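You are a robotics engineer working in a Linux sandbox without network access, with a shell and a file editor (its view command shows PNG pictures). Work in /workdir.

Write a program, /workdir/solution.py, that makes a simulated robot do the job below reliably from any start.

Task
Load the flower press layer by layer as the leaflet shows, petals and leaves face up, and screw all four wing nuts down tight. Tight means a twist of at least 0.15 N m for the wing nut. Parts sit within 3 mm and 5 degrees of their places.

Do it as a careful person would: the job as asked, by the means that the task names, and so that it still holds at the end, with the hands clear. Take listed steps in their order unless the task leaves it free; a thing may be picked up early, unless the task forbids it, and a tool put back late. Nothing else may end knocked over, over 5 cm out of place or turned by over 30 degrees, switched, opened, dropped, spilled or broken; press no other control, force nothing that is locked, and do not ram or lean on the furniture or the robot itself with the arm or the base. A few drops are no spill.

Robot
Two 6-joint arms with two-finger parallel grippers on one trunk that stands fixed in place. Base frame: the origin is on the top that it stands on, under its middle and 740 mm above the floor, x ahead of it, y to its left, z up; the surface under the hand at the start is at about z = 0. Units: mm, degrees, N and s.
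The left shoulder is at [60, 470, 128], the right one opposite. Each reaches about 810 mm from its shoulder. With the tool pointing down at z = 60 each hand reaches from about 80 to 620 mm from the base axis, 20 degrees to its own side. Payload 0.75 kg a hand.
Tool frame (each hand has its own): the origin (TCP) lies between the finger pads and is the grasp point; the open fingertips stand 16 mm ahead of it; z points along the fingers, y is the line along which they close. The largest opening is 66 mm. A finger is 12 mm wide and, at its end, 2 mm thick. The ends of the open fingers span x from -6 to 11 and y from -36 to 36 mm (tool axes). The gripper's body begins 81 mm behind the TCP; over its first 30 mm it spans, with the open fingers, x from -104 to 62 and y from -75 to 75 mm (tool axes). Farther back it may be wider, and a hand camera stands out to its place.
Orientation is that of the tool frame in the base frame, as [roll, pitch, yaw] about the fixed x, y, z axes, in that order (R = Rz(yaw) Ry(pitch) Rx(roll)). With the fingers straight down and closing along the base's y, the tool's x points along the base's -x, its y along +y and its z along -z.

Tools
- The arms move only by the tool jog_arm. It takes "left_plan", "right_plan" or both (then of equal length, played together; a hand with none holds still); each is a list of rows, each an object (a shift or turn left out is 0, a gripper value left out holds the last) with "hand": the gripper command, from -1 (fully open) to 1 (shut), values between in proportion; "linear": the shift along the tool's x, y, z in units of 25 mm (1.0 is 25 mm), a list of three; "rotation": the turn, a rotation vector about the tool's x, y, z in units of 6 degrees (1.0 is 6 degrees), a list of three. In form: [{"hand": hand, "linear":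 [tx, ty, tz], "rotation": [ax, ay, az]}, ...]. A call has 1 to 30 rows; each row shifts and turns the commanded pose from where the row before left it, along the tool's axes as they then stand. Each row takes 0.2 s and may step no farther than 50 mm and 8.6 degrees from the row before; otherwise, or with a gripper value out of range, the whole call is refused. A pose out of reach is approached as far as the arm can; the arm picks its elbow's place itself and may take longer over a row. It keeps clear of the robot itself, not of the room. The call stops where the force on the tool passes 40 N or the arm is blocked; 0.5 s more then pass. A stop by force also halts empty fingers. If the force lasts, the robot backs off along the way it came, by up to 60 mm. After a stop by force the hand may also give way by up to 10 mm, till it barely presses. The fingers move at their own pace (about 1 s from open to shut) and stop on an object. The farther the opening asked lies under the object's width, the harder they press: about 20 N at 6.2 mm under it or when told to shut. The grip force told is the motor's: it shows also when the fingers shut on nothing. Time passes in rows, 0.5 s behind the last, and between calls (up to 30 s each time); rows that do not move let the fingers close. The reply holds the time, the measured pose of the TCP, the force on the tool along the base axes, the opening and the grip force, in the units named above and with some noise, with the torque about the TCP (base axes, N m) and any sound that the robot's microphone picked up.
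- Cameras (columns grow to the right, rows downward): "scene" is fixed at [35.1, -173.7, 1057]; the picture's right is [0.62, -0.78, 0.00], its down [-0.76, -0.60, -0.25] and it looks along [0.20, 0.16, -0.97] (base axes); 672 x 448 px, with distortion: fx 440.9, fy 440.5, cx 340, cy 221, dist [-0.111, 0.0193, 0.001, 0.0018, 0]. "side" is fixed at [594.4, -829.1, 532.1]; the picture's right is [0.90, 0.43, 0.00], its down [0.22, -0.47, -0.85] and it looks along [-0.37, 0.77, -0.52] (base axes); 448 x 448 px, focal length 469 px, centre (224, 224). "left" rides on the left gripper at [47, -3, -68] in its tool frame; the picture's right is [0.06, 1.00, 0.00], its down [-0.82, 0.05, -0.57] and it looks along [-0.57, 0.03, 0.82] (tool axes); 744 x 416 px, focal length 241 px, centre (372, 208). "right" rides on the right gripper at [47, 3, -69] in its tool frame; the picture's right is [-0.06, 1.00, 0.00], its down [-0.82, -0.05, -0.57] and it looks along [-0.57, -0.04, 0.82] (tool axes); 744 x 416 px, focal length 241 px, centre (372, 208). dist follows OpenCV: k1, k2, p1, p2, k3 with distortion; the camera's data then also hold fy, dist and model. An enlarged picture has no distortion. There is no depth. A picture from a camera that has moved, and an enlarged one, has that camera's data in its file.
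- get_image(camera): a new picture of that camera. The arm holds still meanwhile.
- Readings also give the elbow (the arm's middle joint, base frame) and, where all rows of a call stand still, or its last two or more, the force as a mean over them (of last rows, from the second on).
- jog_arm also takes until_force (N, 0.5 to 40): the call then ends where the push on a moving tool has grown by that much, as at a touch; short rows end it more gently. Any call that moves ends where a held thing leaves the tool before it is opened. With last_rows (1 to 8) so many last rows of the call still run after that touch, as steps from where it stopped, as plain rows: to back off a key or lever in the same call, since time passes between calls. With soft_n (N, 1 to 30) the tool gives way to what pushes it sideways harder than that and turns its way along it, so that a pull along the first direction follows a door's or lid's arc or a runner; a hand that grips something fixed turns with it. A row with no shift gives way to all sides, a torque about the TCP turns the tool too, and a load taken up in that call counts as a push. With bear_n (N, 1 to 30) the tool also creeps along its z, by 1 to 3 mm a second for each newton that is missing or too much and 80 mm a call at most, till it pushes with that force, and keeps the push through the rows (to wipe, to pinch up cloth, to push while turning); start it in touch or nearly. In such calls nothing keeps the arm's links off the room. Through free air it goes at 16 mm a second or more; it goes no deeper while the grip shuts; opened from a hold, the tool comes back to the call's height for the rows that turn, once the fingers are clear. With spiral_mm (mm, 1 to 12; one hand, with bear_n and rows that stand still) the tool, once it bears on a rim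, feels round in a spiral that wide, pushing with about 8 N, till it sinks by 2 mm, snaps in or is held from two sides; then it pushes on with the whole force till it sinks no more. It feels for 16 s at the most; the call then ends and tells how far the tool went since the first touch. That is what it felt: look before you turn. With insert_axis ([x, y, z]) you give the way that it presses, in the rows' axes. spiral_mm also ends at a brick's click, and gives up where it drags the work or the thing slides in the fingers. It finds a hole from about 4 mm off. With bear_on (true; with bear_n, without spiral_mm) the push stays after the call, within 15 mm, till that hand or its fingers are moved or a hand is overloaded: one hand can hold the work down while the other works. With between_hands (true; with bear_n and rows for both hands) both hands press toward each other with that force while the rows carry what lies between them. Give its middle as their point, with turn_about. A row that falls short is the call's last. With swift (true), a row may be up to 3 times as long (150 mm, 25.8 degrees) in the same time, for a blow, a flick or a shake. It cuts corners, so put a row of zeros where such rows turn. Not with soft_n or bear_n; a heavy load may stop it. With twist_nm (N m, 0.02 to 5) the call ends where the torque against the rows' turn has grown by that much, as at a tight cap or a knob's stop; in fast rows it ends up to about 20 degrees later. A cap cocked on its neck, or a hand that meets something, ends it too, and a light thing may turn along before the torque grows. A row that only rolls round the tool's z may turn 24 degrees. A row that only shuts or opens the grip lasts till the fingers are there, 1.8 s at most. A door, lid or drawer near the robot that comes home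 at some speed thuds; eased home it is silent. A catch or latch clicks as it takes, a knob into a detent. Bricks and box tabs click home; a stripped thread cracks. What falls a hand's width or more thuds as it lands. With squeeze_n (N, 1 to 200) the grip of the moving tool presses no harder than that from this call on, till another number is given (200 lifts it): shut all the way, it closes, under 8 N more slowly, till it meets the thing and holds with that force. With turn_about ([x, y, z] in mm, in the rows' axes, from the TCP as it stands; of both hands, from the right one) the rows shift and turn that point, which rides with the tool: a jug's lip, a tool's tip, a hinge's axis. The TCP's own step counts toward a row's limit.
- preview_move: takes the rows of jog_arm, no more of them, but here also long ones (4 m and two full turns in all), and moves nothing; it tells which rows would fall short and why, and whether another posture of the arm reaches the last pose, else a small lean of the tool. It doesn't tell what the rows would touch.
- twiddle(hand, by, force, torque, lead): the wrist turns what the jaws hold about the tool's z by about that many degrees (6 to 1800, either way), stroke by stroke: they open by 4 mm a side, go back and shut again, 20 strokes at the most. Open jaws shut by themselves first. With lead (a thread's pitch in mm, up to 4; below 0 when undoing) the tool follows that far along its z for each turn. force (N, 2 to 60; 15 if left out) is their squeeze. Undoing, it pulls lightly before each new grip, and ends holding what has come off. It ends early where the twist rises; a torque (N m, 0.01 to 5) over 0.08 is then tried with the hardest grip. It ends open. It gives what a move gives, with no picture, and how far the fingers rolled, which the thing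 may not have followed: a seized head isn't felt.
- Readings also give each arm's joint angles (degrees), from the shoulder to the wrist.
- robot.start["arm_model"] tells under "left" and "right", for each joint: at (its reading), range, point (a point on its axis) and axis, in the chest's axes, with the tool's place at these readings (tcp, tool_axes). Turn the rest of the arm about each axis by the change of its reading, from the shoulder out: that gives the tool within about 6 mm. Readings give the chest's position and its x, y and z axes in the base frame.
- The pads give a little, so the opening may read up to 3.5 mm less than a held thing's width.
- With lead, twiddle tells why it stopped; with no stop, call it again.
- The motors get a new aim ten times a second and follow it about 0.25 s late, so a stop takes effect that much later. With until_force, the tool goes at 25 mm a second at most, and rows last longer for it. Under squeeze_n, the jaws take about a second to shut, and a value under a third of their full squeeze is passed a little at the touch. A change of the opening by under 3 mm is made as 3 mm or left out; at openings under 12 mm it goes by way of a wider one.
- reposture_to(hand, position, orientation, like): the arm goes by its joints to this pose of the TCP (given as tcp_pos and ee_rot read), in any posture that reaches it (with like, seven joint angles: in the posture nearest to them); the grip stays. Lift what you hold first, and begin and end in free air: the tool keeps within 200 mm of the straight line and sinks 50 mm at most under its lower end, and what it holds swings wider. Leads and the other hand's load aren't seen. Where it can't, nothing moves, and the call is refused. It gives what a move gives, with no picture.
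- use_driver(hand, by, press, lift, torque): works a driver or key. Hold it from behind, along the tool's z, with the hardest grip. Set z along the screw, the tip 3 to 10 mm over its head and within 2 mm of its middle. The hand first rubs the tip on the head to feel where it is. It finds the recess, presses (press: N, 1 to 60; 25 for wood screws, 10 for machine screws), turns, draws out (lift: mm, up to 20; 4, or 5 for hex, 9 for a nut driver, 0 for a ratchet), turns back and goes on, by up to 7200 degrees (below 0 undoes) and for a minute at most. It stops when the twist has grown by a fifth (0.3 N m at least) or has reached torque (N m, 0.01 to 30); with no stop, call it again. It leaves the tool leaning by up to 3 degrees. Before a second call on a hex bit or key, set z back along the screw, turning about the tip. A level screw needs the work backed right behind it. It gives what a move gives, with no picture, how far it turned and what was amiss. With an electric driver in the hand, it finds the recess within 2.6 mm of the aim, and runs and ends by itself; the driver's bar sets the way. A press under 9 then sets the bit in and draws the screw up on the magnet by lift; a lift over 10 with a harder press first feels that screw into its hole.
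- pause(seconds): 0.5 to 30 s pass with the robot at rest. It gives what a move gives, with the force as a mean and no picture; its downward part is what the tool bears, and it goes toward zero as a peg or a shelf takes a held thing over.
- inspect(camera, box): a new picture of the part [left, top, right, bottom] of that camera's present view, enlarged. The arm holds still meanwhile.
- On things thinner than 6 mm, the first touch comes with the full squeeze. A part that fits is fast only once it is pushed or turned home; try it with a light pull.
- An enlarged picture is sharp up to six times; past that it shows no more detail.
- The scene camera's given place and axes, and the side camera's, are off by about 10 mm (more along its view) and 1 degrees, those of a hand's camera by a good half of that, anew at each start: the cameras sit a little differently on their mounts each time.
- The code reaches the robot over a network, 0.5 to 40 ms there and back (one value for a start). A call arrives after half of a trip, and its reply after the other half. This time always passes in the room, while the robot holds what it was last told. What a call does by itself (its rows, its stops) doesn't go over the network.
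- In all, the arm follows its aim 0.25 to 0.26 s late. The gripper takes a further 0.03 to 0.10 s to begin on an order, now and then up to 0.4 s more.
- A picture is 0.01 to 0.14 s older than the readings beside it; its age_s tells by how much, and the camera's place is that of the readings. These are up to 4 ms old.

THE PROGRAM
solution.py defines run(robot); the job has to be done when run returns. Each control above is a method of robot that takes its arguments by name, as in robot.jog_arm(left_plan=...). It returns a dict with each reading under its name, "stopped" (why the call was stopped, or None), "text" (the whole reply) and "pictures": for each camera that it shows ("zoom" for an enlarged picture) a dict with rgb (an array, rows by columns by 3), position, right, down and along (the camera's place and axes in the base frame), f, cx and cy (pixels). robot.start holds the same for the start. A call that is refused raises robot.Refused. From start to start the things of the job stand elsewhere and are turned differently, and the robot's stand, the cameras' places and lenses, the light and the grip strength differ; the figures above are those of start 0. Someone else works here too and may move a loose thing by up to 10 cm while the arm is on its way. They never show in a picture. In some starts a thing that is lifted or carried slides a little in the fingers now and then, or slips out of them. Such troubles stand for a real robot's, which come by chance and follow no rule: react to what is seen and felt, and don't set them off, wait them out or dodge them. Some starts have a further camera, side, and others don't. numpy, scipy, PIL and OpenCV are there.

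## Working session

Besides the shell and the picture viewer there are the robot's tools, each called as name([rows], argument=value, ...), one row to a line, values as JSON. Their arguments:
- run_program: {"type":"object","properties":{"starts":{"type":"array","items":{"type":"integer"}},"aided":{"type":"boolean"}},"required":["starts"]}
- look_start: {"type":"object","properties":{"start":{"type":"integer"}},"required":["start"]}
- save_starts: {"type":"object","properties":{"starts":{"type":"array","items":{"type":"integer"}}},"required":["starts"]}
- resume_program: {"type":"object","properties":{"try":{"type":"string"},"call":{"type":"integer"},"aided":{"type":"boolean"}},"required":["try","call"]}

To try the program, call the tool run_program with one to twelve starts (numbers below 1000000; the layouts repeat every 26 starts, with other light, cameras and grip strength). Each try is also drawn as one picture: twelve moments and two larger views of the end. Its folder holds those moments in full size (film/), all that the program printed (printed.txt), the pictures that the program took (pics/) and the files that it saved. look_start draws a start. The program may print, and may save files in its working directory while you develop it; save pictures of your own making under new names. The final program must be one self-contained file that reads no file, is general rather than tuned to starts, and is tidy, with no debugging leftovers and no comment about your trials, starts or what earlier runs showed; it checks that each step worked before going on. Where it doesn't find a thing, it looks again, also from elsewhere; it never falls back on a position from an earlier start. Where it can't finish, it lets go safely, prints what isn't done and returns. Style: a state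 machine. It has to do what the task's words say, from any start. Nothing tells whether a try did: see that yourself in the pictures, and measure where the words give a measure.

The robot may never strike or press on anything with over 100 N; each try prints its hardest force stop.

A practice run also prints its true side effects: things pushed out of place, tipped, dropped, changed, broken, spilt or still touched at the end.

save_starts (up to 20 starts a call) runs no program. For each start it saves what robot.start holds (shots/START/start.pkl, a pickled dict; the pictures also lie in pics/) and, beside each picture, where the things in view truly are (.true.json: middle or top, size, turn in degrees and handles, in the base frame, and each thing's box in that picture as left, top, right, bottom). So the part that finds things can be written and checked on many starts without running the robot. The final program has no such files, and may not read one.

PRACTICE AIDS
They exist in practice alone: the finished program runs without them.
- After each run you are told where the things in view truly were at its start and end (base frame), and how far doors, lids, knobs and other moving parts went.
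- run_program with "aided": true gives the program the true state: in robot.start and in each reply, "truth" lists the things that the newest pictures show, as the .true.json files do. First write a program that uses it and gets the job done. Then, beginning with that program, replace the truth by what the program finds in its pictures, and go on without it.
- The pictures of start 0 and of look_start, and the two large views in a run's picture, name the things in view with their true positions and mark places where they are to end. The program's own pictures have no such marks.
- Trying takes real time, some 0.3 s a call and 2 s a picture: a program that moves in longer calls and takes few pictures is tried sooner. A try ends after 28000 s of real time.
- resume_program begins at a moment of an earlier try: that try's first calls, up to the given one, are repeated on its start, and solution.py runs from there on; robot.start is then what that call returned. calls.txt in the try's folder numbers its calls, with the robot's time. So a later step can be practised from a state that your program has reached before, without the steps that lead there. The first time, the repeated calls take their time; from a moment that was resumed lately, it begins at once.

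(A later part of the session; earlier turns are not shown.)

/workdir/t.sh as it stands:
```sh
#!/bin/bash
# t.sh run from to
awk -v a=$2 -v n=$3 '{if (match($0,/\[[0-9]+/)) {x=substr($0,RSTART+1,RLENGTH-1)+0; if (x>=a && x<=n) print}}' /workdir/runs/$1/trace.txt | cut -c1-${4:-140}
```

View /workdir/v/a.jpg

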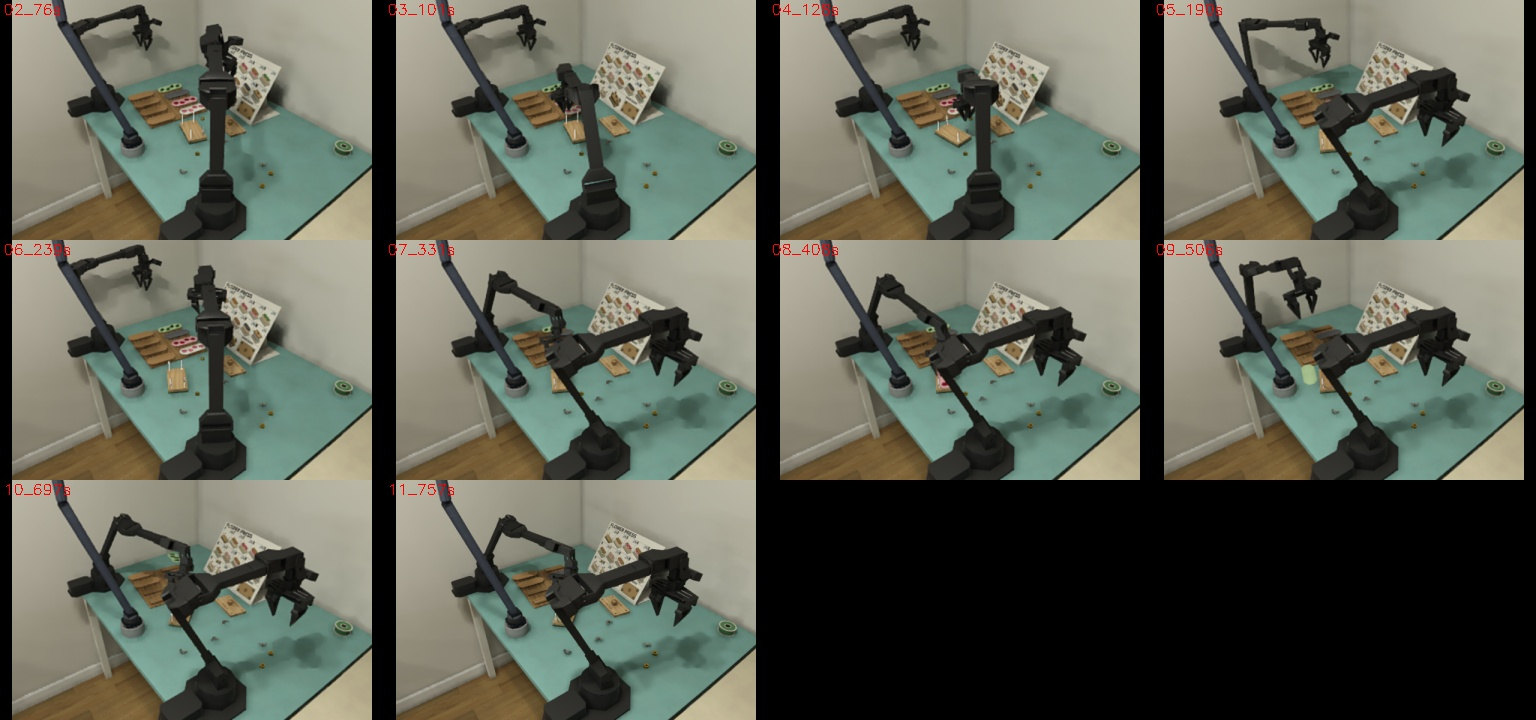

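```bash
cd /workdir && cat mk.sh && ls runs | tail -20 && wc -l src/*.py && ls runs/055_start4/st | tail -30 && ls runs/055_start12/st | tail -30
```

```text
#!/bin/bash
# usage: mk.sh [python lines appended]   |  mk.sh final
cd /workdir
if [ "$1" = final ]; then cat src/*.py > solution.py; else (cat src/*.py dev/h.py dev/hook.py; for l in "$@"; do echo "$l"; done) > solution.py; fi
python3 -m py_compile solution.py && wc -l solution.py
051_start22
051_start25
051_start3
051_start4
051_start6
051_start9
052_start4
055_start12
055_start13
055_start14
055_start16
055_start17
055_start18
055_start19
055_start20
055_start21
055_start24
055_start4
055_start8
056_start10
   148 src/a_geometry.py
   257 src/b_things.py
   175 src/c_shot.py
   152 src/d_kin.py
    86 src/e_a_room.py
   302 src/e_b_arm.py
   138 src/f_find.py
   110 src/g_plan.py
   820 src/h_job.py
  2188 total
0480_SIGHT_PRESS.pkl
0484_LAY_LAYER.pkl
0514_SIGHT_PRESS.pkl
0520_SIGHT_PRESS.pkl
0523_LAY_LAYER.pkl
0556_SIGHT_PRESS.pkl
0560_SET_COLLAR.pkl
0589_SET_COLLAR.pkl
0620_FETCH_PART.pkl
0648_SET_COLLAR.pkl
0678_SET_COLLAR.pkl
0710_START_NUT.pkl
0740_RUN_DOWN.pkl
0788_FETCH_PART.pkl
0792_RECOVER.pkl
0794_FIND_PRESS.pkl
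0799_SURVEY.pkl
0818_CHECK_STUD.pkl
0823_FETCH_PART.pkl
0827_RECOVER.pkl
0829_FIND_PRESS.pkl
0832_SURVEY.pkl
0851_CHECK_STUD.pkl
0854_FETCH_PART.pkl
0862_RECOVER.pkl
0864_FIND_PRESS.pkl
0867_SURVEY.pkl
0886_CHECK_STUD.pkl
0889_FETCH_PART.pkl
0897_RECOVER.pkl
0633_SIGHT_PRESS.pkl
0639_SIGHT_PRESS.pkl
0642_LAY_LAYER.pkl
0675_SIGHT_PRESS.pkl
0679_SET_COLLAR.pkl
0707_SET_COLLAR.pkl
0741_SET_COLLAR.pkl
0783_FETCH_PART.pkl
0814_SET_COLLAR.pkl
0845_START_NUT.pkl
0874_RUN_DOWN.pkl
0925_START_NUT.pkl
0959_RUN_DOWN.pkl
1009_FETCH_PART.pkl
1009_RECOVER.pkl
1011_FIND_PRESS.pkl
1015_SURVEY.pkl
1033_CHECK_STUD.pkl
1036_FETCH_PART.pkl
1043_RECOVER.pkl
1045_FIND_PRESS.pkl
1049_SURVEY.pkl
1068_CHECK_STUD.pkl
1071_FETCH_PART.pkl
1079_RECOVER.pkl
1081_FIND_PRESS.pkl
1085_SURVEY.pkl
1103_CHECK_STUD.pkl
1108_FETCH_PART.pkl
1108_RECOVER.pkl
```

```bash
cd /workdir && cat src/a_geometry.py src/b_things.py
```

```text
import enum
import itertools
from collections import Counter
from typing import NamedTuple

import cv2
import numpy as np
from scipy.spatial import ConvexHull
from scipy.spatial.transform import Rotation

cv2.setNumThreads(1)

# ---------------------------------------------------------------------------
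# Geometry. Poses are 4 x 4 matrices; lengths are in mm, angles in degrees.
# A twist is a shift followed by a rotation vector in radians.
# ---------------------------------------------------------------------------
UP = np.array([0.0, 0.0, 1.0])
DEG = np.pi / 180


def turn(axis, angle):
    """The pose that turns by an angle about the x (0), y (1) or z (2) axis."""
    c, s = np.cos(angle * DEG), np.sin(angle * DEG)
    i, j = (axis + 1) % 3, (axis + 2) % 3
    pose = np.eye(4)
    pose[i, i], pose[i, j], pose[j, i], pose[j, j] = c, -s, s, c
    return pose


def shift(x=0.0, y=0.0, z=0.0):
    pose = np.eye(4)
    pose[:3, 3] = x, y, z
    return pose


def level(x, y, z, yaw):
    """The pose of a thing that stands level."""
    return shift(x, y, z) @ turn(2, yaw)


def inverse(pose):
    result = np.eye(4)
    result[:3, :3] = pose[:3, :3].T
    result[:3, 3] = -pose[:3, 3] @ pose[:3, :3]
    return result


def carry(pose, points):
    return np.asarray(points, float) @ pose[:3, :3].T + pose[:3, 3]


def from_twist(twist):
    pose = shift(*twist[:3])
    pose[:3, :3] = cv2.Rodrigues(np.array(twist[3:], float))[0]
    return pose


def to_twist(pose):
    return np.r_[pose[:3, 3], Rotation.from_matrix(pose[:3, :3]).as_rotvec()]


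def adjoint(pose):
    """Takes twists from a frame's own axes to those in which its pose is given."""
    axes = pose[:3, :3]
    return np.block([[axes, np.cross(pose[:3, 3], axes.T).T], [np.zeros((3, 3)), axes]])


def yaw_of(pose):
    return bearing(pose[:2, 0])


def tilt_of(pose):
    return np.arccos(np.clip(pose[2, 2], -1, 1)) / DEG


def wrap(angle, period=360.0):
    return (angle + period / 2) % period - period / 2


def apart(a, b):
    """The horizontal distance between two poses or points."""
    a, b = (p[:2, 3] if np.ndim(p) == 2 else np.asarray(p)[:2] for p in (a, b))
    return np.hypot(*(a - b))


def bearing(vector):
    return np.arctan2(vector[1], vector[0]) / DEG


def levelled(pose, height=0):
    """Takes the tilt out of a pose, leaving its point at a height in place."""
    return level(*(carry(pose, UP * height) - UP * height), yaw_of(pose))


def pointing_down(yaw, lean=0.0):
    """A tool orientation. The camera is on the side opposite to the yaw, and a
    positive lean takes the wrist to that side too."""
    return turn(2, yaw) @ turn(1, 180 - lean)


def rectangle(a, b):
    return np.array([(a, -b), (a, b), (-a, b), (-a, -b)], float)


def circle(radius, count=32):
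    angles = np.arange(count) * 2 * np.pi / count
    return radius * np.c_[np.cos(angles), np.sin(angles)]


def at_height(outline, z):
    return np.c_[outline, np.full(len(outline), z)]


class Solid:
    """A convex body, given by its outlines at several heights."""

    def __init__(self, *layers, place=np.eye(4)):
        corners = carry(place, np.vstack([at_height(*layer) for layer in layers]))
        hull = ConvexHull(corners)
        self.corners = corners[hull.vertices]
        self.planes = np.unique(hull.equations.round(5), axis=0)

    def hides(self, eye, points, margin):
        """Tells for each point whether the body, grown by a margin, lies before it."""
        near = self.planes[:, :3] @ eye + self.planes[:, 3] - margin
        far = points @ self.planes[:, :3].T + self.planes[:, 3] - margin
        crossing = near / np.where(near == far, 1e-9, near - far)
        enter = np.where((near > 0) & (far <= 0), crossing, 0).max(1)
        leave = np.where((near <= 0) & (far > 0), crossing, 1).min(1)
        return (enter < leave) & ~((near > 0) & (far > 0)).any(1)


def prism(outline, bottom, top, place=np.eye(4)):
    return Solid((outline, bottom), (outline, top), place=place)


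class Shape:
    """What a camera sees of a thing: the outlines of its convex solids, and
    rims (outline, height), which show from above. Screens hide what lies
    behind them, but their own edges do not count."""

    def __init__(self, solids, rims=(), screens=()):
        self.solids, self.screens = solids, list(screens)
        self.rims = [at_height(*rim) for rim in rims]
        self.corners = np.vstack([solid.corners for solid in solids])

    def hides(self, eye, points, margin):
        return np.any([solid.hides(eye, points, margin) for solid in self.solids + self.screens], axis=0)


# ---------------------------------------------------------------------------
# The parts of the press, each with its origin under its middle, and the hand
# ---------------------------------------------------------------------------
STUDS = rectangle(62, 28)[[0, 2, 1, 3]]
STUD_TOP = 73.3
BASE_TOP = 22.2
RACK_TOP = 16.0
PLANK = rectangle(75, 41)
SHEET = np.array([(73, -11), (73, 11), (54, 30), (-54, 30),
                  (-73, 11), (-73, -11), (-54, -30), (54, -30)], float)
WING = np.array([(6.3, 2.8), (11.2, 4.5), (16, 11.3), (16.35, 16.2), (14, 19), (9.2, 18), (5.1, 8.9)])
OPEN = 66.0
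FINGERTIP = 16.0


def ring(radius, height, bevel=0.35, place=np.eye(4)):
    return Solid((circle(radius - bevel), 0), (circle(radius), bevel),
                 (circle(radius), height - bevel), (circle(radius - bevel), height), place=place)


def stud(place, bottom):
    return Solid((circle(3, 16), bottom), (circle(3, 16), STUD_TOP - 1.7), (circle(2.05, 16), STUD_TOP),
                 place=shift(*place))


def board_solids(bottom):
    knob = Solid((circle(8), 19.5), (circle(13), 24.5), (circle(13), 34.5), (circle(8.5), 38.5), place=shift(z=bottom))
    return [prism(PLANK, bottom, bottom + 12.7), knob]


def sheet(thickness):
    return Shape([prism(SHEET, 0, thickness)], [(SHEET, thickness)])


class Kind(NamedTuple):
    """A kind of part: its height, how wide the hand opens for it and how hard it squeezes."""
    name: str
    shape: Shape
    height: float
    opening: float
    squeeze: float


CARD = Kind("card", sheet(3), 3, OPEN, 5)
PINK = Kind("pink blotter", sheet(2), 2, OPEN, 5)
GREEN = Kind("green blotter", sheet(2), 2, OPEN, 5)
WHITE = Kind("white blotter", sheet(2), 2, OPEN, 5)
UPTURNED = Kind("upturned blotter", sheet(2), 2, OPEN, 5)
PAD = Kind("pad", sheet(5), 5, OPEN, 5)
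BOARD = Kind("top board", Shape(board_solids(0), [(PLANK, 12.7)]), 12.5, 50, 200)
COLLAR = Kind("collar", Shape([ring(9, 9)], [(circle(8.95), 8.7), (circle(4.5), 9)]), 9, 38, 12)
WINGS = [prism(WING, -1.45, 1.45, turn(2, side) @ turn(0, 90)) for side in (0, 180)]
NUT = Kind("wing nut", Shape([ring(7.05, 9.1)] + WINGS, [(circle(6.75), 9.1), (circle(3.9), 9.1)]), 19, 42, 12)
SHEETS = (CARD, PINK, GREEN, WHITE, UPTURNED, PAD)
LEAFLET = (CARD, PINK, CARD, GREEN, CARD, WHITE, CARD, PAD, BOARD)
BASE = Shape([prism(PLANK, 0, 8.7), prism(PLANK, 8.7, BASE_TOP)] + [stud(place, BASE_TOP) for place in STUDS],
             [(PLANK, BASE_TOP)])

RADIUS = {COLLAR: 9, NUT: 7.05}
DROOP = 29.5  # degrees by which a lying nut may have tipped onto both wings
ROLLS = (0, 20, -20)  # and by which it may have rolled onto one


def lying(kind, x, droop, roll):
    """The pose of a collar or wing nut that lies on the table along the x axis."""
    tipped = shift(9.1) @ turn(1, droop) @ shift(-9.1)
    return shift(x) @ tipped @ shift(z=RADIUS[kind]) @ turn(2, 90) @ turn(0, 90) @ turn(2, roll)


class Part:
    """A loose part, and where it was last seen."""

    def __init__(self, kind, pose):
        self.kind, self.pose = kind, pose

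    @property
    def shape(self):
        return self.kind.shape

    @property
    def lies(self):
        return tilt_of(self.pose) > 45

    @property
    def on_table(self):
        return self.kind not in SHEETS or self.pose[2, 3] < RACK_TOP - 3

    @property
    def droop(self):
        return DROOP if tilt_of(self.pose) > 90 + DROOP / 2 else 0

    @property
    def opening(self):
        return 45 if self.lies and self.kind is NUT else self.kind.opening

    @property
    def frame(self):
        """The frame that grips refer to: level, unless the part rests aslant."""
        if self.lies:
            return level(*self.pose[:2, 3], 0, bearing(self.pose[:2, 2]))
        return self.pose if self.kind not in RADIUS and tilt_of(self.pose) > 3 else levelled(self.pose)

    @property
    def grips(self):
        """The ways to grip the part, each with a bias against it. The last resort is to grip it askew."""
        kind, leans = self.kind, (-28, -21, -14, -7, 0, 14, 28)
        if kind not in RADIUS:
            biases = {-12: 0, 0: 24} if kind is UPTURNED else {0: 0, -12: 24, 12: 24}
            return [(bias, turn(2, flip) @ layer_grip(kind, lean)) for flip in (0, 180) for lean, bias in biases.items()]
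        if self.droop:
            grips = [(abs(lean + 14) / 4, side_grip(kind, yaw, lean if yaw == 0 else -lean))
                     for yaw in (0, 180) for lean in range(-28, 1, 7)]
        elif self.lies:
            by_ends = 60 if kind is NUT else 37
            grips = [(abs(lean) / 4 + (by_ends if yaw % 180 else 15), side_grip(kind, yaw, lean))
                     for yaw in range(0, 360, 90) for lean in leans] + [(0, tipping_grip(kind))]
        else:
            grips = [(lean and 12 + abs(lean) / 3, upright_grip(kind, yaw, lean))
                     for yaw in range(0, 360, 15 if kind is COLLAR else 180) for lean in range(30, -31, -10)]
        return grips + [(62 + abs(lean) / 7, shift(-4.5 * (not self.lies)) @ side_grip(kind, yaw, lean))
                        for yaw in range(10, 360, 15) for lean in leans]

    def turns_in(self, grip):
        """Whether a grip is askew, so that the closing fingers turn the part in some way."""
        return (self.lies or self.kind is NUT) and abs(wrap(bearing(grip[:2, 1]), 90)) > 3


class Press:
    """The base and what is on it. Collars and nuts are kept by the number of their stud;
    loose nuts have been started but not yet run down."""

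    def __init__(self, layers=(), pose=None):
        self.pose = pose
        self.layers, self.collars, self.nuts, self.loose = list(layers), set(), {}, []

    @property
    def wanted(self):
        """The kind of part that goes on next, if there is one."""
        if BOARD not in self.layers:
            return LEAFLET[len(self.layers)]
        return COLLAR if len(self.collars) < 4 else NUT if len(self.nuts) < 4 else None

    @property
    def free_stud(self):
        """The number of the stud that the next collar or nut goes on."""
        return min(set(range(4)) - set(self.collars if self.wanted is COLLAR else self.nuts))

    @property
    def progress(self):
        return len(self.layers) + len(self.collars) + len(self.nuts)

    @property
    def top(self):
        return BASE_TOP + sum(kind.height - 0.15 for kind in self.layers)

    def stud(self, number):
        return self.pose @ shift(*STUDS[number])

    def add(self, number, pose):
        """The wanted collar or nut is on a stud."""
        if self.wanted is COLLAR:
            self.collars.add(number)
        else:
            self.nuts[number] = inverse(self.pose) @ pose
            self.loose.append(number)

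    def remove(self, number):
        """A loose nut has come off."""
        del self.nuts[number]
        self.loose.remove(number)

    @property
    def shape(self):
        if not self.layers:
            return BASE
        if BOARD not in self.layers:
            return Shape(BASE.solids, [(PLANK, BASE_TOP)], [prism(SHEET * [1.01, 1.03], BASE_TOP, self.top)])
        under = self.top - BOARD.height
        screens = [prism(SHEET, BASE_TOP, under)]
        screens += [ring(10, 9, place=shift(*STUDS[k], self.top)) for k in self.collars]
        screens += [ring(17, 26, place=shift(*STUDS[k], self.top + COLLAR.height)) for k in self.nuts]
        return Shape(BASE.solids[:2] + [stud(place, self.top) for place in STUDS] + board_solids(under),
                     [(PLANK, self.top)], screens)


def fingers(gap, with_roots=False):
    """The fingers in the tool's frame."""
    def section(back, front, inner, outer, side):
        return np.array([(x, side * (gap / 2 + y)) for x in (back, front) for y in (inner, outer)])

    solids = [Solid((section(-1.0, 8.8, 0, 1.8, side), FINGERTIP), (section(-17.7, 15.1, 4.3, 29.5, side), -30))
              for side in (1, -1)]
    if with_roots:
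        solids += [prism(section(-30, 20, 6, 120, side), -58, -27) for side in (1, -1)]
    return Shape(solids)


def lattice(pitch, *sections):
    """Points that fill a body given by its sections (z, x from and to, y from and to)."""
    def spaced(first, last):
        return np.linspace(first, last, 2 + int(np.max(np.abs(np.subtract(last, first))) // pitch))

    return np.array([(x, y, z) for first, last in zip(sections, sections[1:]) for z, *box in spaced(first, last)
                     for x in spaced(*box[:2]) for y in spaced(*box[2:])])


FINGER_POINTS = np.vstack([lattice(4.5, (16, -1, 9, 0, 2), (-5, -10, 12, 2, 15)),
                           lattice(9, (-5, -10, 12, 2, 15), (-30, -22, 18, 4, 30))])
HAND_POINTS = np.vstack([lattice(18, (-32, -22, 22, -62, 62), (-70, -22, 22, -62, 62)),
                         lattice(18, (-75, -30, 30, -75, 75), (-105, -30, 30, -75, 75)),
                         lattice(18, (-68, 35, 64, -15, 15), (-98, 35, 64, -15, 15)),
                         lattice(18, (-88, -122, -112, -24, 24), (-115, -137, -50, -24, 24), (-150, -100, -45, -24, 24)),
                         lattice(30, (-110, -40, 40, -40, 40), (-250, -40, 40, -40, 40))])


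def finger_points(gap):
    return np.vstack([(FINGER_POINTS + [0, gap / 2, 0]) * [1, side, 1] for side in (1, -1)])


def pinch(height, yaw, lean, depth):
    """A grip whose fingertips reach a depth past a point above a part's origin."""
    return shift(z=height) @ pointing_down(yaw, lean) @ shift(-4, 0, depth - FINGERTIP)


def layer_grip(kind, lean=0):
    """Sheets are taken by their long edges, the board by its knob."""
    return pinch(27, 90, lean - 12, 7) if kind is BOARD else pinch(kind.height / 2, 0, lean - 22, 3.5)


def side_grip(kind, yaw, lean):
    """A grip on a lying collar or nut, with the fingertips just clear of the table.
    Across its axis, a nut is taken by its wing tips."""
    along = 14 if kind is NUT and yaw % 180 == 0 else 4.5
    grip = shift(along, 0, RADIUS[kind]) @ pointing_down(yaw, lean) @ shift(-4 - lean / 14, 0, -10)
    lowest = carry(grip, finger_points(0))[:, 2].min()
    return grip @ shift(z=(lowest - 0.8) / np.cos(lean * DEG))


def body_grip(yaw, height, lean=0):
    """A grip on the body of an upright nut, with its wings between the fingers."""
    return shift(z=height + max(lean / 8, -lean / 24)) @ pointing_down(yaw, lean) @ shift(-1.5, 0, -FINGERTIP)


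def upright_grip(kind, yaw, lean):
    return pinch(4.5, yaw, lean, 3) if kind is COLLAR else body_grip(yaw, 1.5, lean)


def grounded(tool, load):
    """A tool pose, raised or lowered till the lowest of some points (tool frame) is just over the table."""
    return shift(z=0.5 - carry(tool, load)[:, 2].min()) @ tool


def tipping_grip(kind):
    """The grip from which the wrist can tip a lying part upright."""
    return side_grip(kind, 0, -28)
```

```bash
cd /workdir && ./mk.sh 'STOP_AT=lambda j: j.troubles.total()>9 or j.setbacks>5' 'RESUME="/workdir/runs/055_start4/st/0788_FETCH_PART.pkl"' && cat dev/hook.py
```

```text
2318 solution.py


# ======== development hooks ========
STOP_AT=None
def _named(): return {id(v):k for k,v in globals().items() if isinstance(v,(Shape,Kind)) or (isinstance(v,type) and v.__module__==Shape.__module__)}
def dump(obj,path):
    N=_named()
    class P(pickle.Pickler):
        def persistent_id(s,o):
            if isinstance(o,Proxy): return 'ROBOT'
            if isinstance(o,State): return 'State.'+o.name
            return N.get(id(o))
    import gzip
    with gzip.open(path,'wb',1) as f: P(f,4).dump(obj)
def load(path,robot=None):
    import gzip
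    class U(pickle.Unpickler):
        def persistent_load(s,k): return robot if k=='ROBOT' else State[k[6:]] if k.startswith('State.') else globals()[k]
    return U(gzip.open(path,'rb')).load()
def LOG(*a):
    with open('trace.txt','a') as o: print(f'[{JOB.robot.n} {JOB.robot.t:.0f}s]',*a,file=o)
def _shape_name(sh):
    for k in (CARD,PINK,GREEN,WHITE,PAD,BOARD,COLLAR,NUT):
        if k.shape is sh: return k.name.replace(' ','_')
    return 'press' if len(sh.solids)>3 else 'stud' if len(sh.solids)==1 else 'fingers'
JOB=None
def install(job):
    global JOB; JOB=job
    os.makedirs('ov',exist_ok=True); os.makedirs('st',exist_ok=True); os.makedirs('sh',exist_ok=True)
    best={}
    def flush():
        for (n,name),(f,who) in best.items():
            cv2.imwrite(f'ov/{n:04d}_{name}.jpg',overlay(f,f'{n} {who} {name}'))
            with open('trace.txt','a') as o: print(f'    [{n}] {who} {name} s={f.score:.2f} n={f.count} {P6(f.pose)}',getattr(f,'looks',''),file=o)
        best.clear()
    init=Fit.__init__
    def fit_init(s,shot,shape,guess,*a,**k):
        init(s,shot,shape,guess,*a,**k); key=(shot.n,_shape_name(shape))
        fr=sys._getframe(1)
        while fr.f_code.co_name in('<genexpr>','best_fit','attempt','fit_wood','spot','spot_nut'): fr=fr.f_back
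        if key not in best or s.score>=best[key][0].score: best[key]=(s,fr.f_code.co_name)
    Fit.__init__=fit_init
    shoot=Arm.shoot
    def arm_shoot(a,*x,**k):
        flush(); s=shoot(a,*x,**k); s.n=job.robot.n
        with open(f'sh/{s.n:04d}.pkl','wb') as f: pickle.dump(dict(n=s.n,side=a.side,joints=s.joints,camera=s.camera,focal=s.focal,middle=s.middle,gap=a.gap,tool=a.tool,state=job.state.name,box=k.get('box'),truth=job.robot.truth,png=cv2.imencode('.jpg',s.rgb,[1,97,cv2.IMWRITE_JPEG_SAMPLING_FACTOR,cv2.IMWRITE_JPEG_SAMPLING_FACTOR_444])[1]),f)
        return s
    Arm.shoot=arm_shoot
    creep=Arm.creep
    def arm_creep(a,tool,*x):
        n=job.robot.n; r=creep(a,tool,*x); flush(); LOG('   creep',job.robot.n-n,'calls, miss',a.tool[:3,3]-tool[:3,3]); return r
    Arm.creep=arm_creep
    def wrapstate(st):
        f=getattr(Job,st.name.lower())
        def g(self):
            flush()
            if st is not State.CHOOSE:
                LOG('==',st.name,self.arm.side,'L%d C%d N%d'%(len(self.press.layers),len(self.press.collars),len(self.press.nuts)),P6(self.press.pose) if self.press.pose is not None else '')
                dump(self,f'st/{self.robot.n:04d}_{st.name}.pkl')
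                if STOP_AT and STOP_AT(self): print('stop at',st.name,self.robot.n,self.robot.t); return State.DONE
            try: return f(self)
            except Trouble as e: flush(); LOG('!! TROUBLE',e); print(f'[{self.robot.n}]',end=' '); raise
            finally:
                flush()
                if st is State.SURVEY: LOG('parts',*[f'{p.kind.name}{P6(p.pose)}' for p in self.parts if (p.kind in SHEETS)==(self.arm is self.left)])
                if st is State.CALIBRATE: LOG('misfits',np.round(self.calibration.misfits),self.arm.body.errors)
        setattr(Job,st.name.lower(),g)
    for st in State:
        if st is not State.DONE: wrapstate(st)
RESUME=None; FIX=None
def run(robot):
    if RESUME:
        n=int(os.path.basename(RESUME)[:4]); robot=Proxy(robot,n); job=load(RESUME,robot); job.mind(); job.troubles=Counter(); job.choices=Counter(); FIX and FIX(job)
    else: robot=Proxy(robot); job=Job(robot)
    install(job); job.run(); print('calls',robot.n,'time',robot.t)
def OLD(job,trouble=0):
    job.stud_checked,job.lost_at=True,None; job.press.loose=job.loose
    for a in (job.left,job.right): a.width=58 if a.load and a.load.kind in SHEETS else 12
    job.troubles[job.press.progress]=trouble
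def OLD(job,trouble=0):
    job.attempts=[job.origin] if job.arm.load else []
    job.troubles[job.press.progress]=trouble
```

resume_program(try="055_start4", call=788, aided=true)

```text
start 4: the program ran to its end; ended at 2813 s after 1193 calls; force stops 0; side effects: none; picture: runs/057_start4/film.png
truly, at the start (base frame, mm): press base middle [336.0, 77.0, 37.0], turned 159.0 degrees; press card middle [256.0, 234.0, 18.0], turned 1.0 degrees; blotter middle [427.0, 332.0, 17.0], turned 1.0 degrees; press card middle [251.0, 324.0, 18.0], turned 3.0 degrees; blotter middle [419.0, 512.0, 17.0], turned 4.0 degrees; press card middle [247.0, 414.0, 18.0], turned 4.0 degrees; blotter middle [431.0, 242.0, 17.0], turned 4.0 degrees; press card middle [243.0, 504.0, 18.0], turned 1.0 degrees; press pad middle [423.0, 422.0, 19.0], turned 3.0 degrees; top board middle [448.0, -100.0, 19.0], turned 106.0 degrees; collar middle [162.0, 166.0, 5.0], turned -81.0 degrees; collar middle [282.0, -87.0, 5.0], turned 96.0 degrees; collar middle [87.0, -199.0, 5.0], turned -6.0 degrees; collar middle [364.0, -218.0, 5.0], turned -79.0 degrees; wing nut middle [73.0, -39.0, 7.0], turned -145.0 degrees; wing nut middle [308.0, -129.0, 7.0], turned 87.0 degrees
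truly, at the end (base frame, mm): press base middle [234.0, -52.0, 37.0], turned 151.0 degrees; press card middle [235.0, -52.0, 23.0], turned 151.0 degrees; blotter middle [234.0, -52.0, 26.0], turned -28.0 degrees; press card middle [234.0, -52.0, 28.0], turned 151.0 degrees; blotter middle [233.0, -52.0, 31.0], turned 151.0 degrees; press card middle [234.0, -53.0, 33.0], turned 151.0 degrees; blotter middle [234.0, -52.0, 36.0], turned -30.0 degrees; press card middle [235.0, -52.0, 38.0], turned 150.0 degrees; press pad middle [235.0, -53.0, 42.0], turned 150.0 degrees; top board middle [234.0, -52.0, 63.0], turned -30.0 degrees; collar middle [302.0, -59.0, 61.0], turned 13.0 degrees; collar middle [274.0, -107.0, 61.0], turned 154.0 degrees; collar middle [167.0, -45.0, 61.0], turned 60.0 degrees; collar middle [194.0, 3.0, 61.0], turned -4.0 degrees; wing nut middle [194.0, 3.0, 75.0], turned -98.0 degrees; wing nut middle [274.0, -107.0, 75.0], turned -111.0 degrees
The press is loaded and screwed down.
calls 1981 time 2813.2
```

```bash
cd /workdir && grep -E '==|!!' runs/057_start4/trace.txt | head -60; ./mk.sh 'STOP_AT=lambda j: j.troubles.total()>9 or j.setbacks>5' 'RESUME="/workdir/runs/055_start12/st/1009_FETCH_PART.pkl"'
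```

```text
[788 1230s] == FETCH_PART right L9 C4 N1 (238.5 -39.4 0.5 y-27.8 t0.0)
[827 1283s] == FETCH_PART right L9 C4 N1 (238.5 -39.4 0.5 y-27.8 t0.0)
[855 1326s] == FETCH_PART right L9 C4 N1 (238.5 -39.4 0.5 y-27.8 t0.0)
[883 1364s] == START_NUT right L9 C4 N1 (238.5 -39.4 0.5 y-27.8 t0.0)
[914 1418s] == RUN_DOWN right L9 C4 N2 (239.7 -39.1 0.9 y-27.9 t0.0)
[962 1518s] == FETCH_PART right L9 C4 N2 (239.4 -39.3 1.7 y-28.4 t0.0)
[994 1577s] == START_NUT right L9 C4 N2 (239.4 -39.3 1.7 y-28.4 t0.0)
[1022 1624s] == RUN_DOWN right L9 C4 N3 (236.2 -39.8 1.2 y-27.3 t0.0)
[1074 1731s] == FETCH_PART right L9 C4 N3 (236.6 -43.1 1.6 y-30.1 t0.0)
[1104 1776s] == START_NUT right L9 C4 N3 (236.6 -43.1 1.6 y-30.1 t0.0)
[1141 1846s] == RUN_DOWN right L9 C4 N4 (237.5 -42.8 1.8 y-30.8 t0.0)
[1191 1951s] == TIGHTEN right L9 C4 N4 (236.9 -48.5 1.5 y-26.0 t0.0)
[1248 2014s] == TIGHTEN right L9 C4 N4 (235.6 -50.2 1.2 y-25.0 t0.0)
[1309 2078s] == TIGHTEN right L9 C4 N4 (235.8 -50.5 1.0 y-25.0 t0.0)
[1378 2145s] == TIGHTEN right L9 C4 N4 (236.0 -50.7 1.0 y-24.9 t0.0)
[1442 2205s] == TIGHTEN right L9 C4 N4 (236.5 -51.1 1.7 y-26.0 t0.0)
[1500 2268s] == TIGHTEN right L9 C4 N4 (235.9 -51.5 0.4 y-26.7 t0.0)
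[1565 2335s] == TIGHTEN right L9 C4 N4 (235.8 -51.8 0.5 y-26.7 t0.0)
[1623 2395s] == TIGHTEN right L9 C4 N4 (236.1 -52.1 0.7 y-26.9 t0.0)
[1686 2459s] == TIGHTEN right L9 C4 N4 (236.2 -51.8 1.0 y-28.0 t0.0)
[1728 2512s] == TIGHTEN right L9 C4 N4 (235.6 -52.1 1.1 y-27.8 t0.0)
[1767 2553s] == TIGHTEN right L9 C4 N4 (234.8 -52.9 1.0 y-27.7 t0.0)
[1823 2614s] == TIGHTEN right L9 C4 N4 (235.1 -53.2 1.2 y-28.9 t0.0)
[1869 2668s] == TIGHTEN right L9 C4 N4 (235.1 -51.9 1.5 y-29.8 t0.0)
[1894 2698s] == TIGHTEN right L9 C4 N4 (236.2 -53.4 0.5 y-29.7 t0.0)
[1920 2728s] == TIGHTEN right L9 C4 N4 (235.4 -52.4 2.4 y-29.5 t0.0)
[1944 2756s] == TIGHTEN right L9 C4 N4 (234.0 -52.3 0.7 y-29.8 t0.0)
[1976 2802s] == FINISH right L9 C4 N4 (234.6 -52.2 1.2 y-30.7 t0.0)
2318 solution.py
```

resume_program(try="055_start12", call=1009, aided=true)

```text
start 12: the program ran to its end; ended at 3130 s after 1148 calls; force stops 0; side effects: none; picture: runs/058_start12/film.png
truly, at the start (base frame, mm): press base middle [313.0, 31.0, 37.0], turned 121.0 degrees; press card middle [254.0, 213.0, 18.0], turned -5.0 degrees; blotter middle [436.0, 290.0, 17.0], turned -5.0 degrees; press card middle [260.0, 302.0, 18.0], turned -4.0 degrees; blotter middle [448.0, 470.0, 17.0], turned -2.0 degrees; press card middle [266.0, 392.0, 18.0], turned -2.0 degrees; blotter middle [430.0, 201.0, 17.0], turned -2.0 degrees; press card middle [273.0, 482.0, 18.0], turned -5.0 degrees; press pad middle [442.0, 380.0, 19.0], turned -4.0 degrees; top board middle [385.0, -265.0, 19.0], turned -29.0 degrees; collar middle [104.0, -349.0, 5.0], turned 179.0 degrees; collar middle [284.0, -117.0, 5.0], turned 112.0 degrees; collar middle [80.0, -145.0, 5.0], turned 129.0 degrees; collar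 middle [207.0, -230.0, 5.0], turned 131.0 degrees; wing nut middle [88.0, -11.0, 7.0], turned -42.0 degrees; wing nut middle [338.0, -152.0, 7.0], turned 141.0 degrees
truly, at the end (base frame, mm): press base middle [242.0, -55.0, 37.0], turned 141.0 degrees; press card middle [244.0, -56.0, 23.0], turned 142.0 degrees; blotter middle [244.0, -56.0, 26.0], turned -39.0 degrees; press card middle [243.0, -57.0, 28.0], turned 144.0 degrees; blotter middle [243.0, -56.0, 31.0], turned 141.0 degrees; press card middle [243.0, -57.0, 33.0], turned 141.0 degrees; blotter middle [244.0, -56.0, 36.0], turned -39.0 degrees; press card middle [241.0, -56.0, 38.0], turned 141.0 degrees; press pad middle [242.0, -56.0, 42.0], turned 141.0 degrees; top board middle [242.0, -55.0, 63.0], turned 141.0 degrees; collar middle [177.0, -37.0, 61.0], turned -129.0 degrees; collar middle [273.0, -116.0, 61.0], turned 170.0 degrees; collar middle [308.0, -72.0, 61.0], turned 171.0 degrees; collar middle [212.0, 6.0, 61.0], turned -172.0 degrees; wing nut middle [177.0, -38.0, 75.0], turned -166.0 degrees; wing nut middle [212.0, 6.0, 75.0], turned 14.0 degrees
[1061] FETCH_PART: stopped in row 1 (right hand): the held thing left the tool; the commanded pose is now the measured one
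[1862] TIGHTEN: the nut is not to be seen on its stud
The press is loaded and screwed down.
calls 2157 time 3130.0
```

```bash
cd /workdir && grep -E '==|!!' runs/058_start12/trace.txt | head -60; ./t.sh runs/058_start12 1850 1870 2>/dev/null | head -40
```

```text
[1009 1610s] == FETCH_PART right L9 C4 N2 (240.0 -49.1 1.2 y-35.9 t0.0)
[1044 1668s] == FETCH_PART right L9 C4 N2 (240.0 -49.1 1.2 y-35.9 t0.0)
[1061 1697s] !! TROUBLE stopped in row 1 (right hand): the held thing left the tool; the commanded pose is now the measured one
[1061 1697s] == RECOVER right L9 C4 N2 (240.0 -49.1 1.2 y-35.9 t0.0)
[1064 1701s] == FIND_PRESS right L9 C4 N2 (240.0 -49.1 1.2 y-35.9 t0.0)
[1067 1706s] == SURVEY right L9 C4 N2 (238.8 -49.3 0.0 y-35.3 t0.0)
[1087 1735s] == CHECK_STUD right L9 C4 N2 (238.8 -49.3 0.0 y-35.3 t0.0)
[1090 1739s] == FETCH_PART right L9 C4 N2 (238.4 -50.9 1.0 y-35.5 t0.0)
[1117 1777s] == FETCH_PART right L9 C4 N2 (238.4 -50.9 1.0 y-35.5 t0.0)
[1141 1810s] == START_NUT right L9 C4 N2 (238.4 -50.9 1.0 y-35.5 t0.0)
[1170 1861s] == RUN_DOWN right L9 C4 N3 (237.9 -50.6 1.8 y-35.3 t0.0)
[1219 1966s] == FETCH_PART right L9 C4 N3 (238.6 -50.9 1.2 y-35.8 t0.0)
[1252 2034s] == START_NUT right L9 C4 N3 (238.6 -50.9 1.2 y-35.8 t0.0)
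[1288 2099s] == RUN_DOWN right L9 C4 N4 (239.3 -50.1 1.3 y-36.0 t0.0)
[1338 2205s] == TIGHTEN right L9 C4 N4 (239.6 -50.3 1.3 y-36.1 t0.0)
[1394 2266s] == TIGHTEN right L9 C4 N4 (238.2 -51.3 0.8 y-35.6 t0.0)
[1446 2322s] == TIGHTEN right L9 C4 N4 (238.3 -51.5 0.7 y-35.8 t0.0)
[1505 2389s] == TIGHTEN right L9 C4 N4 (239.1 -51.3 1.1 y-36.2 t0.0)
[1550 2440s] == TIGHTEN right L9 C4 N4 (239.2 -51.1 1.1 y-36.6 t0.0)
[1606 2498s] == TIGHTEN right L9 C4 N4 (238.6 -51.6 1.1 y-36.8 t0.0)
[1664 2560s] == TIGHTEN right L9 C4 N4 (238.5 -51.6 0.7 y-36.7 t0.0)
[1722 2625s] == TIGHTEN right L9 C4 N4 (239.7 -49.9 0.7 y-36.3 t0.0)
[1757 2669s] == TIGHTEN right L9 C4 N4 (239.1 -50.2 0.8 y-36.7 t0.0)
[1796 2708s] == TIGHTEN right L9 C4 N4 (238.2 -51.3 0.8 y-36.5 t0.0)
[1829 2740s] == TIGHTEN right L9 C4 N4 (238.7 -51.7 1.0 y-37.5 t0.0)
[1858 2776s] == TIGHTEN right L9 C4 N4 (238.0 -52.6 0.5 y-37.2 t0.0)
[1862 2780s] !! TROUBLE the nut is not to be seen on its stud
[1862 2780s] == RECOVER right L9 C4 N4 (240.9 -55.8 1.0 y-38.5 t0.0)
[1864 2782s] == FIND_PRESS right L9 C4 N4 (240.9 -55.8 1.0 y-38.5 t0.0)
[1867 2787s] == SURVEY right L9 C4 N4 (237.8 -53.6 0.0 y-38.4 t0.0)
[1883 2812s] == TIGHTEN right L9 C4 N4 (237.8 -53.6 0.0 y-38.4 t0.0)
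[1919 2856s] == TIGHTEN right L9 C4 N4 (238.2 -52.9 0.8 y-38.7 t0.0)
[1948 2893s] == TIGHTEN right L9 C4 N4 (239.9 -55.8 0.6 y-38.6 t0.0)
[1987 2929s] == TIGHTEN right L9 C4 N4 (238.3 -53.1 0.9 y-39.1 t0.0)
[2013 2963s] == TIGHTEN right L9 C4 N4 (237.3 -54.1 0.7 y-39.4 t0.0)
[2050 3000s] == TIGHTEN right L9 C4 N4 (237.6 -53.9 0.6 y-39.9 t0.0)
[2071 3023s] == TIGHTEN right L9 C4 N4 (236.6 -54.8 0.9 y-39.8 t0.0)
[2103 3059s] == TIGHTEN right L9 C4 N4 (237.7 -54.4 0.7 y-40.0 t0.0)
[2127 3087s] == TIGHTEN right L9 C4 N4 (236.9 -55.0 0.8 y-39.8 t0.0)
[2152 3118s] == FINISH right L9 C4 N4 (237.5 -54.0 0.9 y-40.5 t0.0)
```

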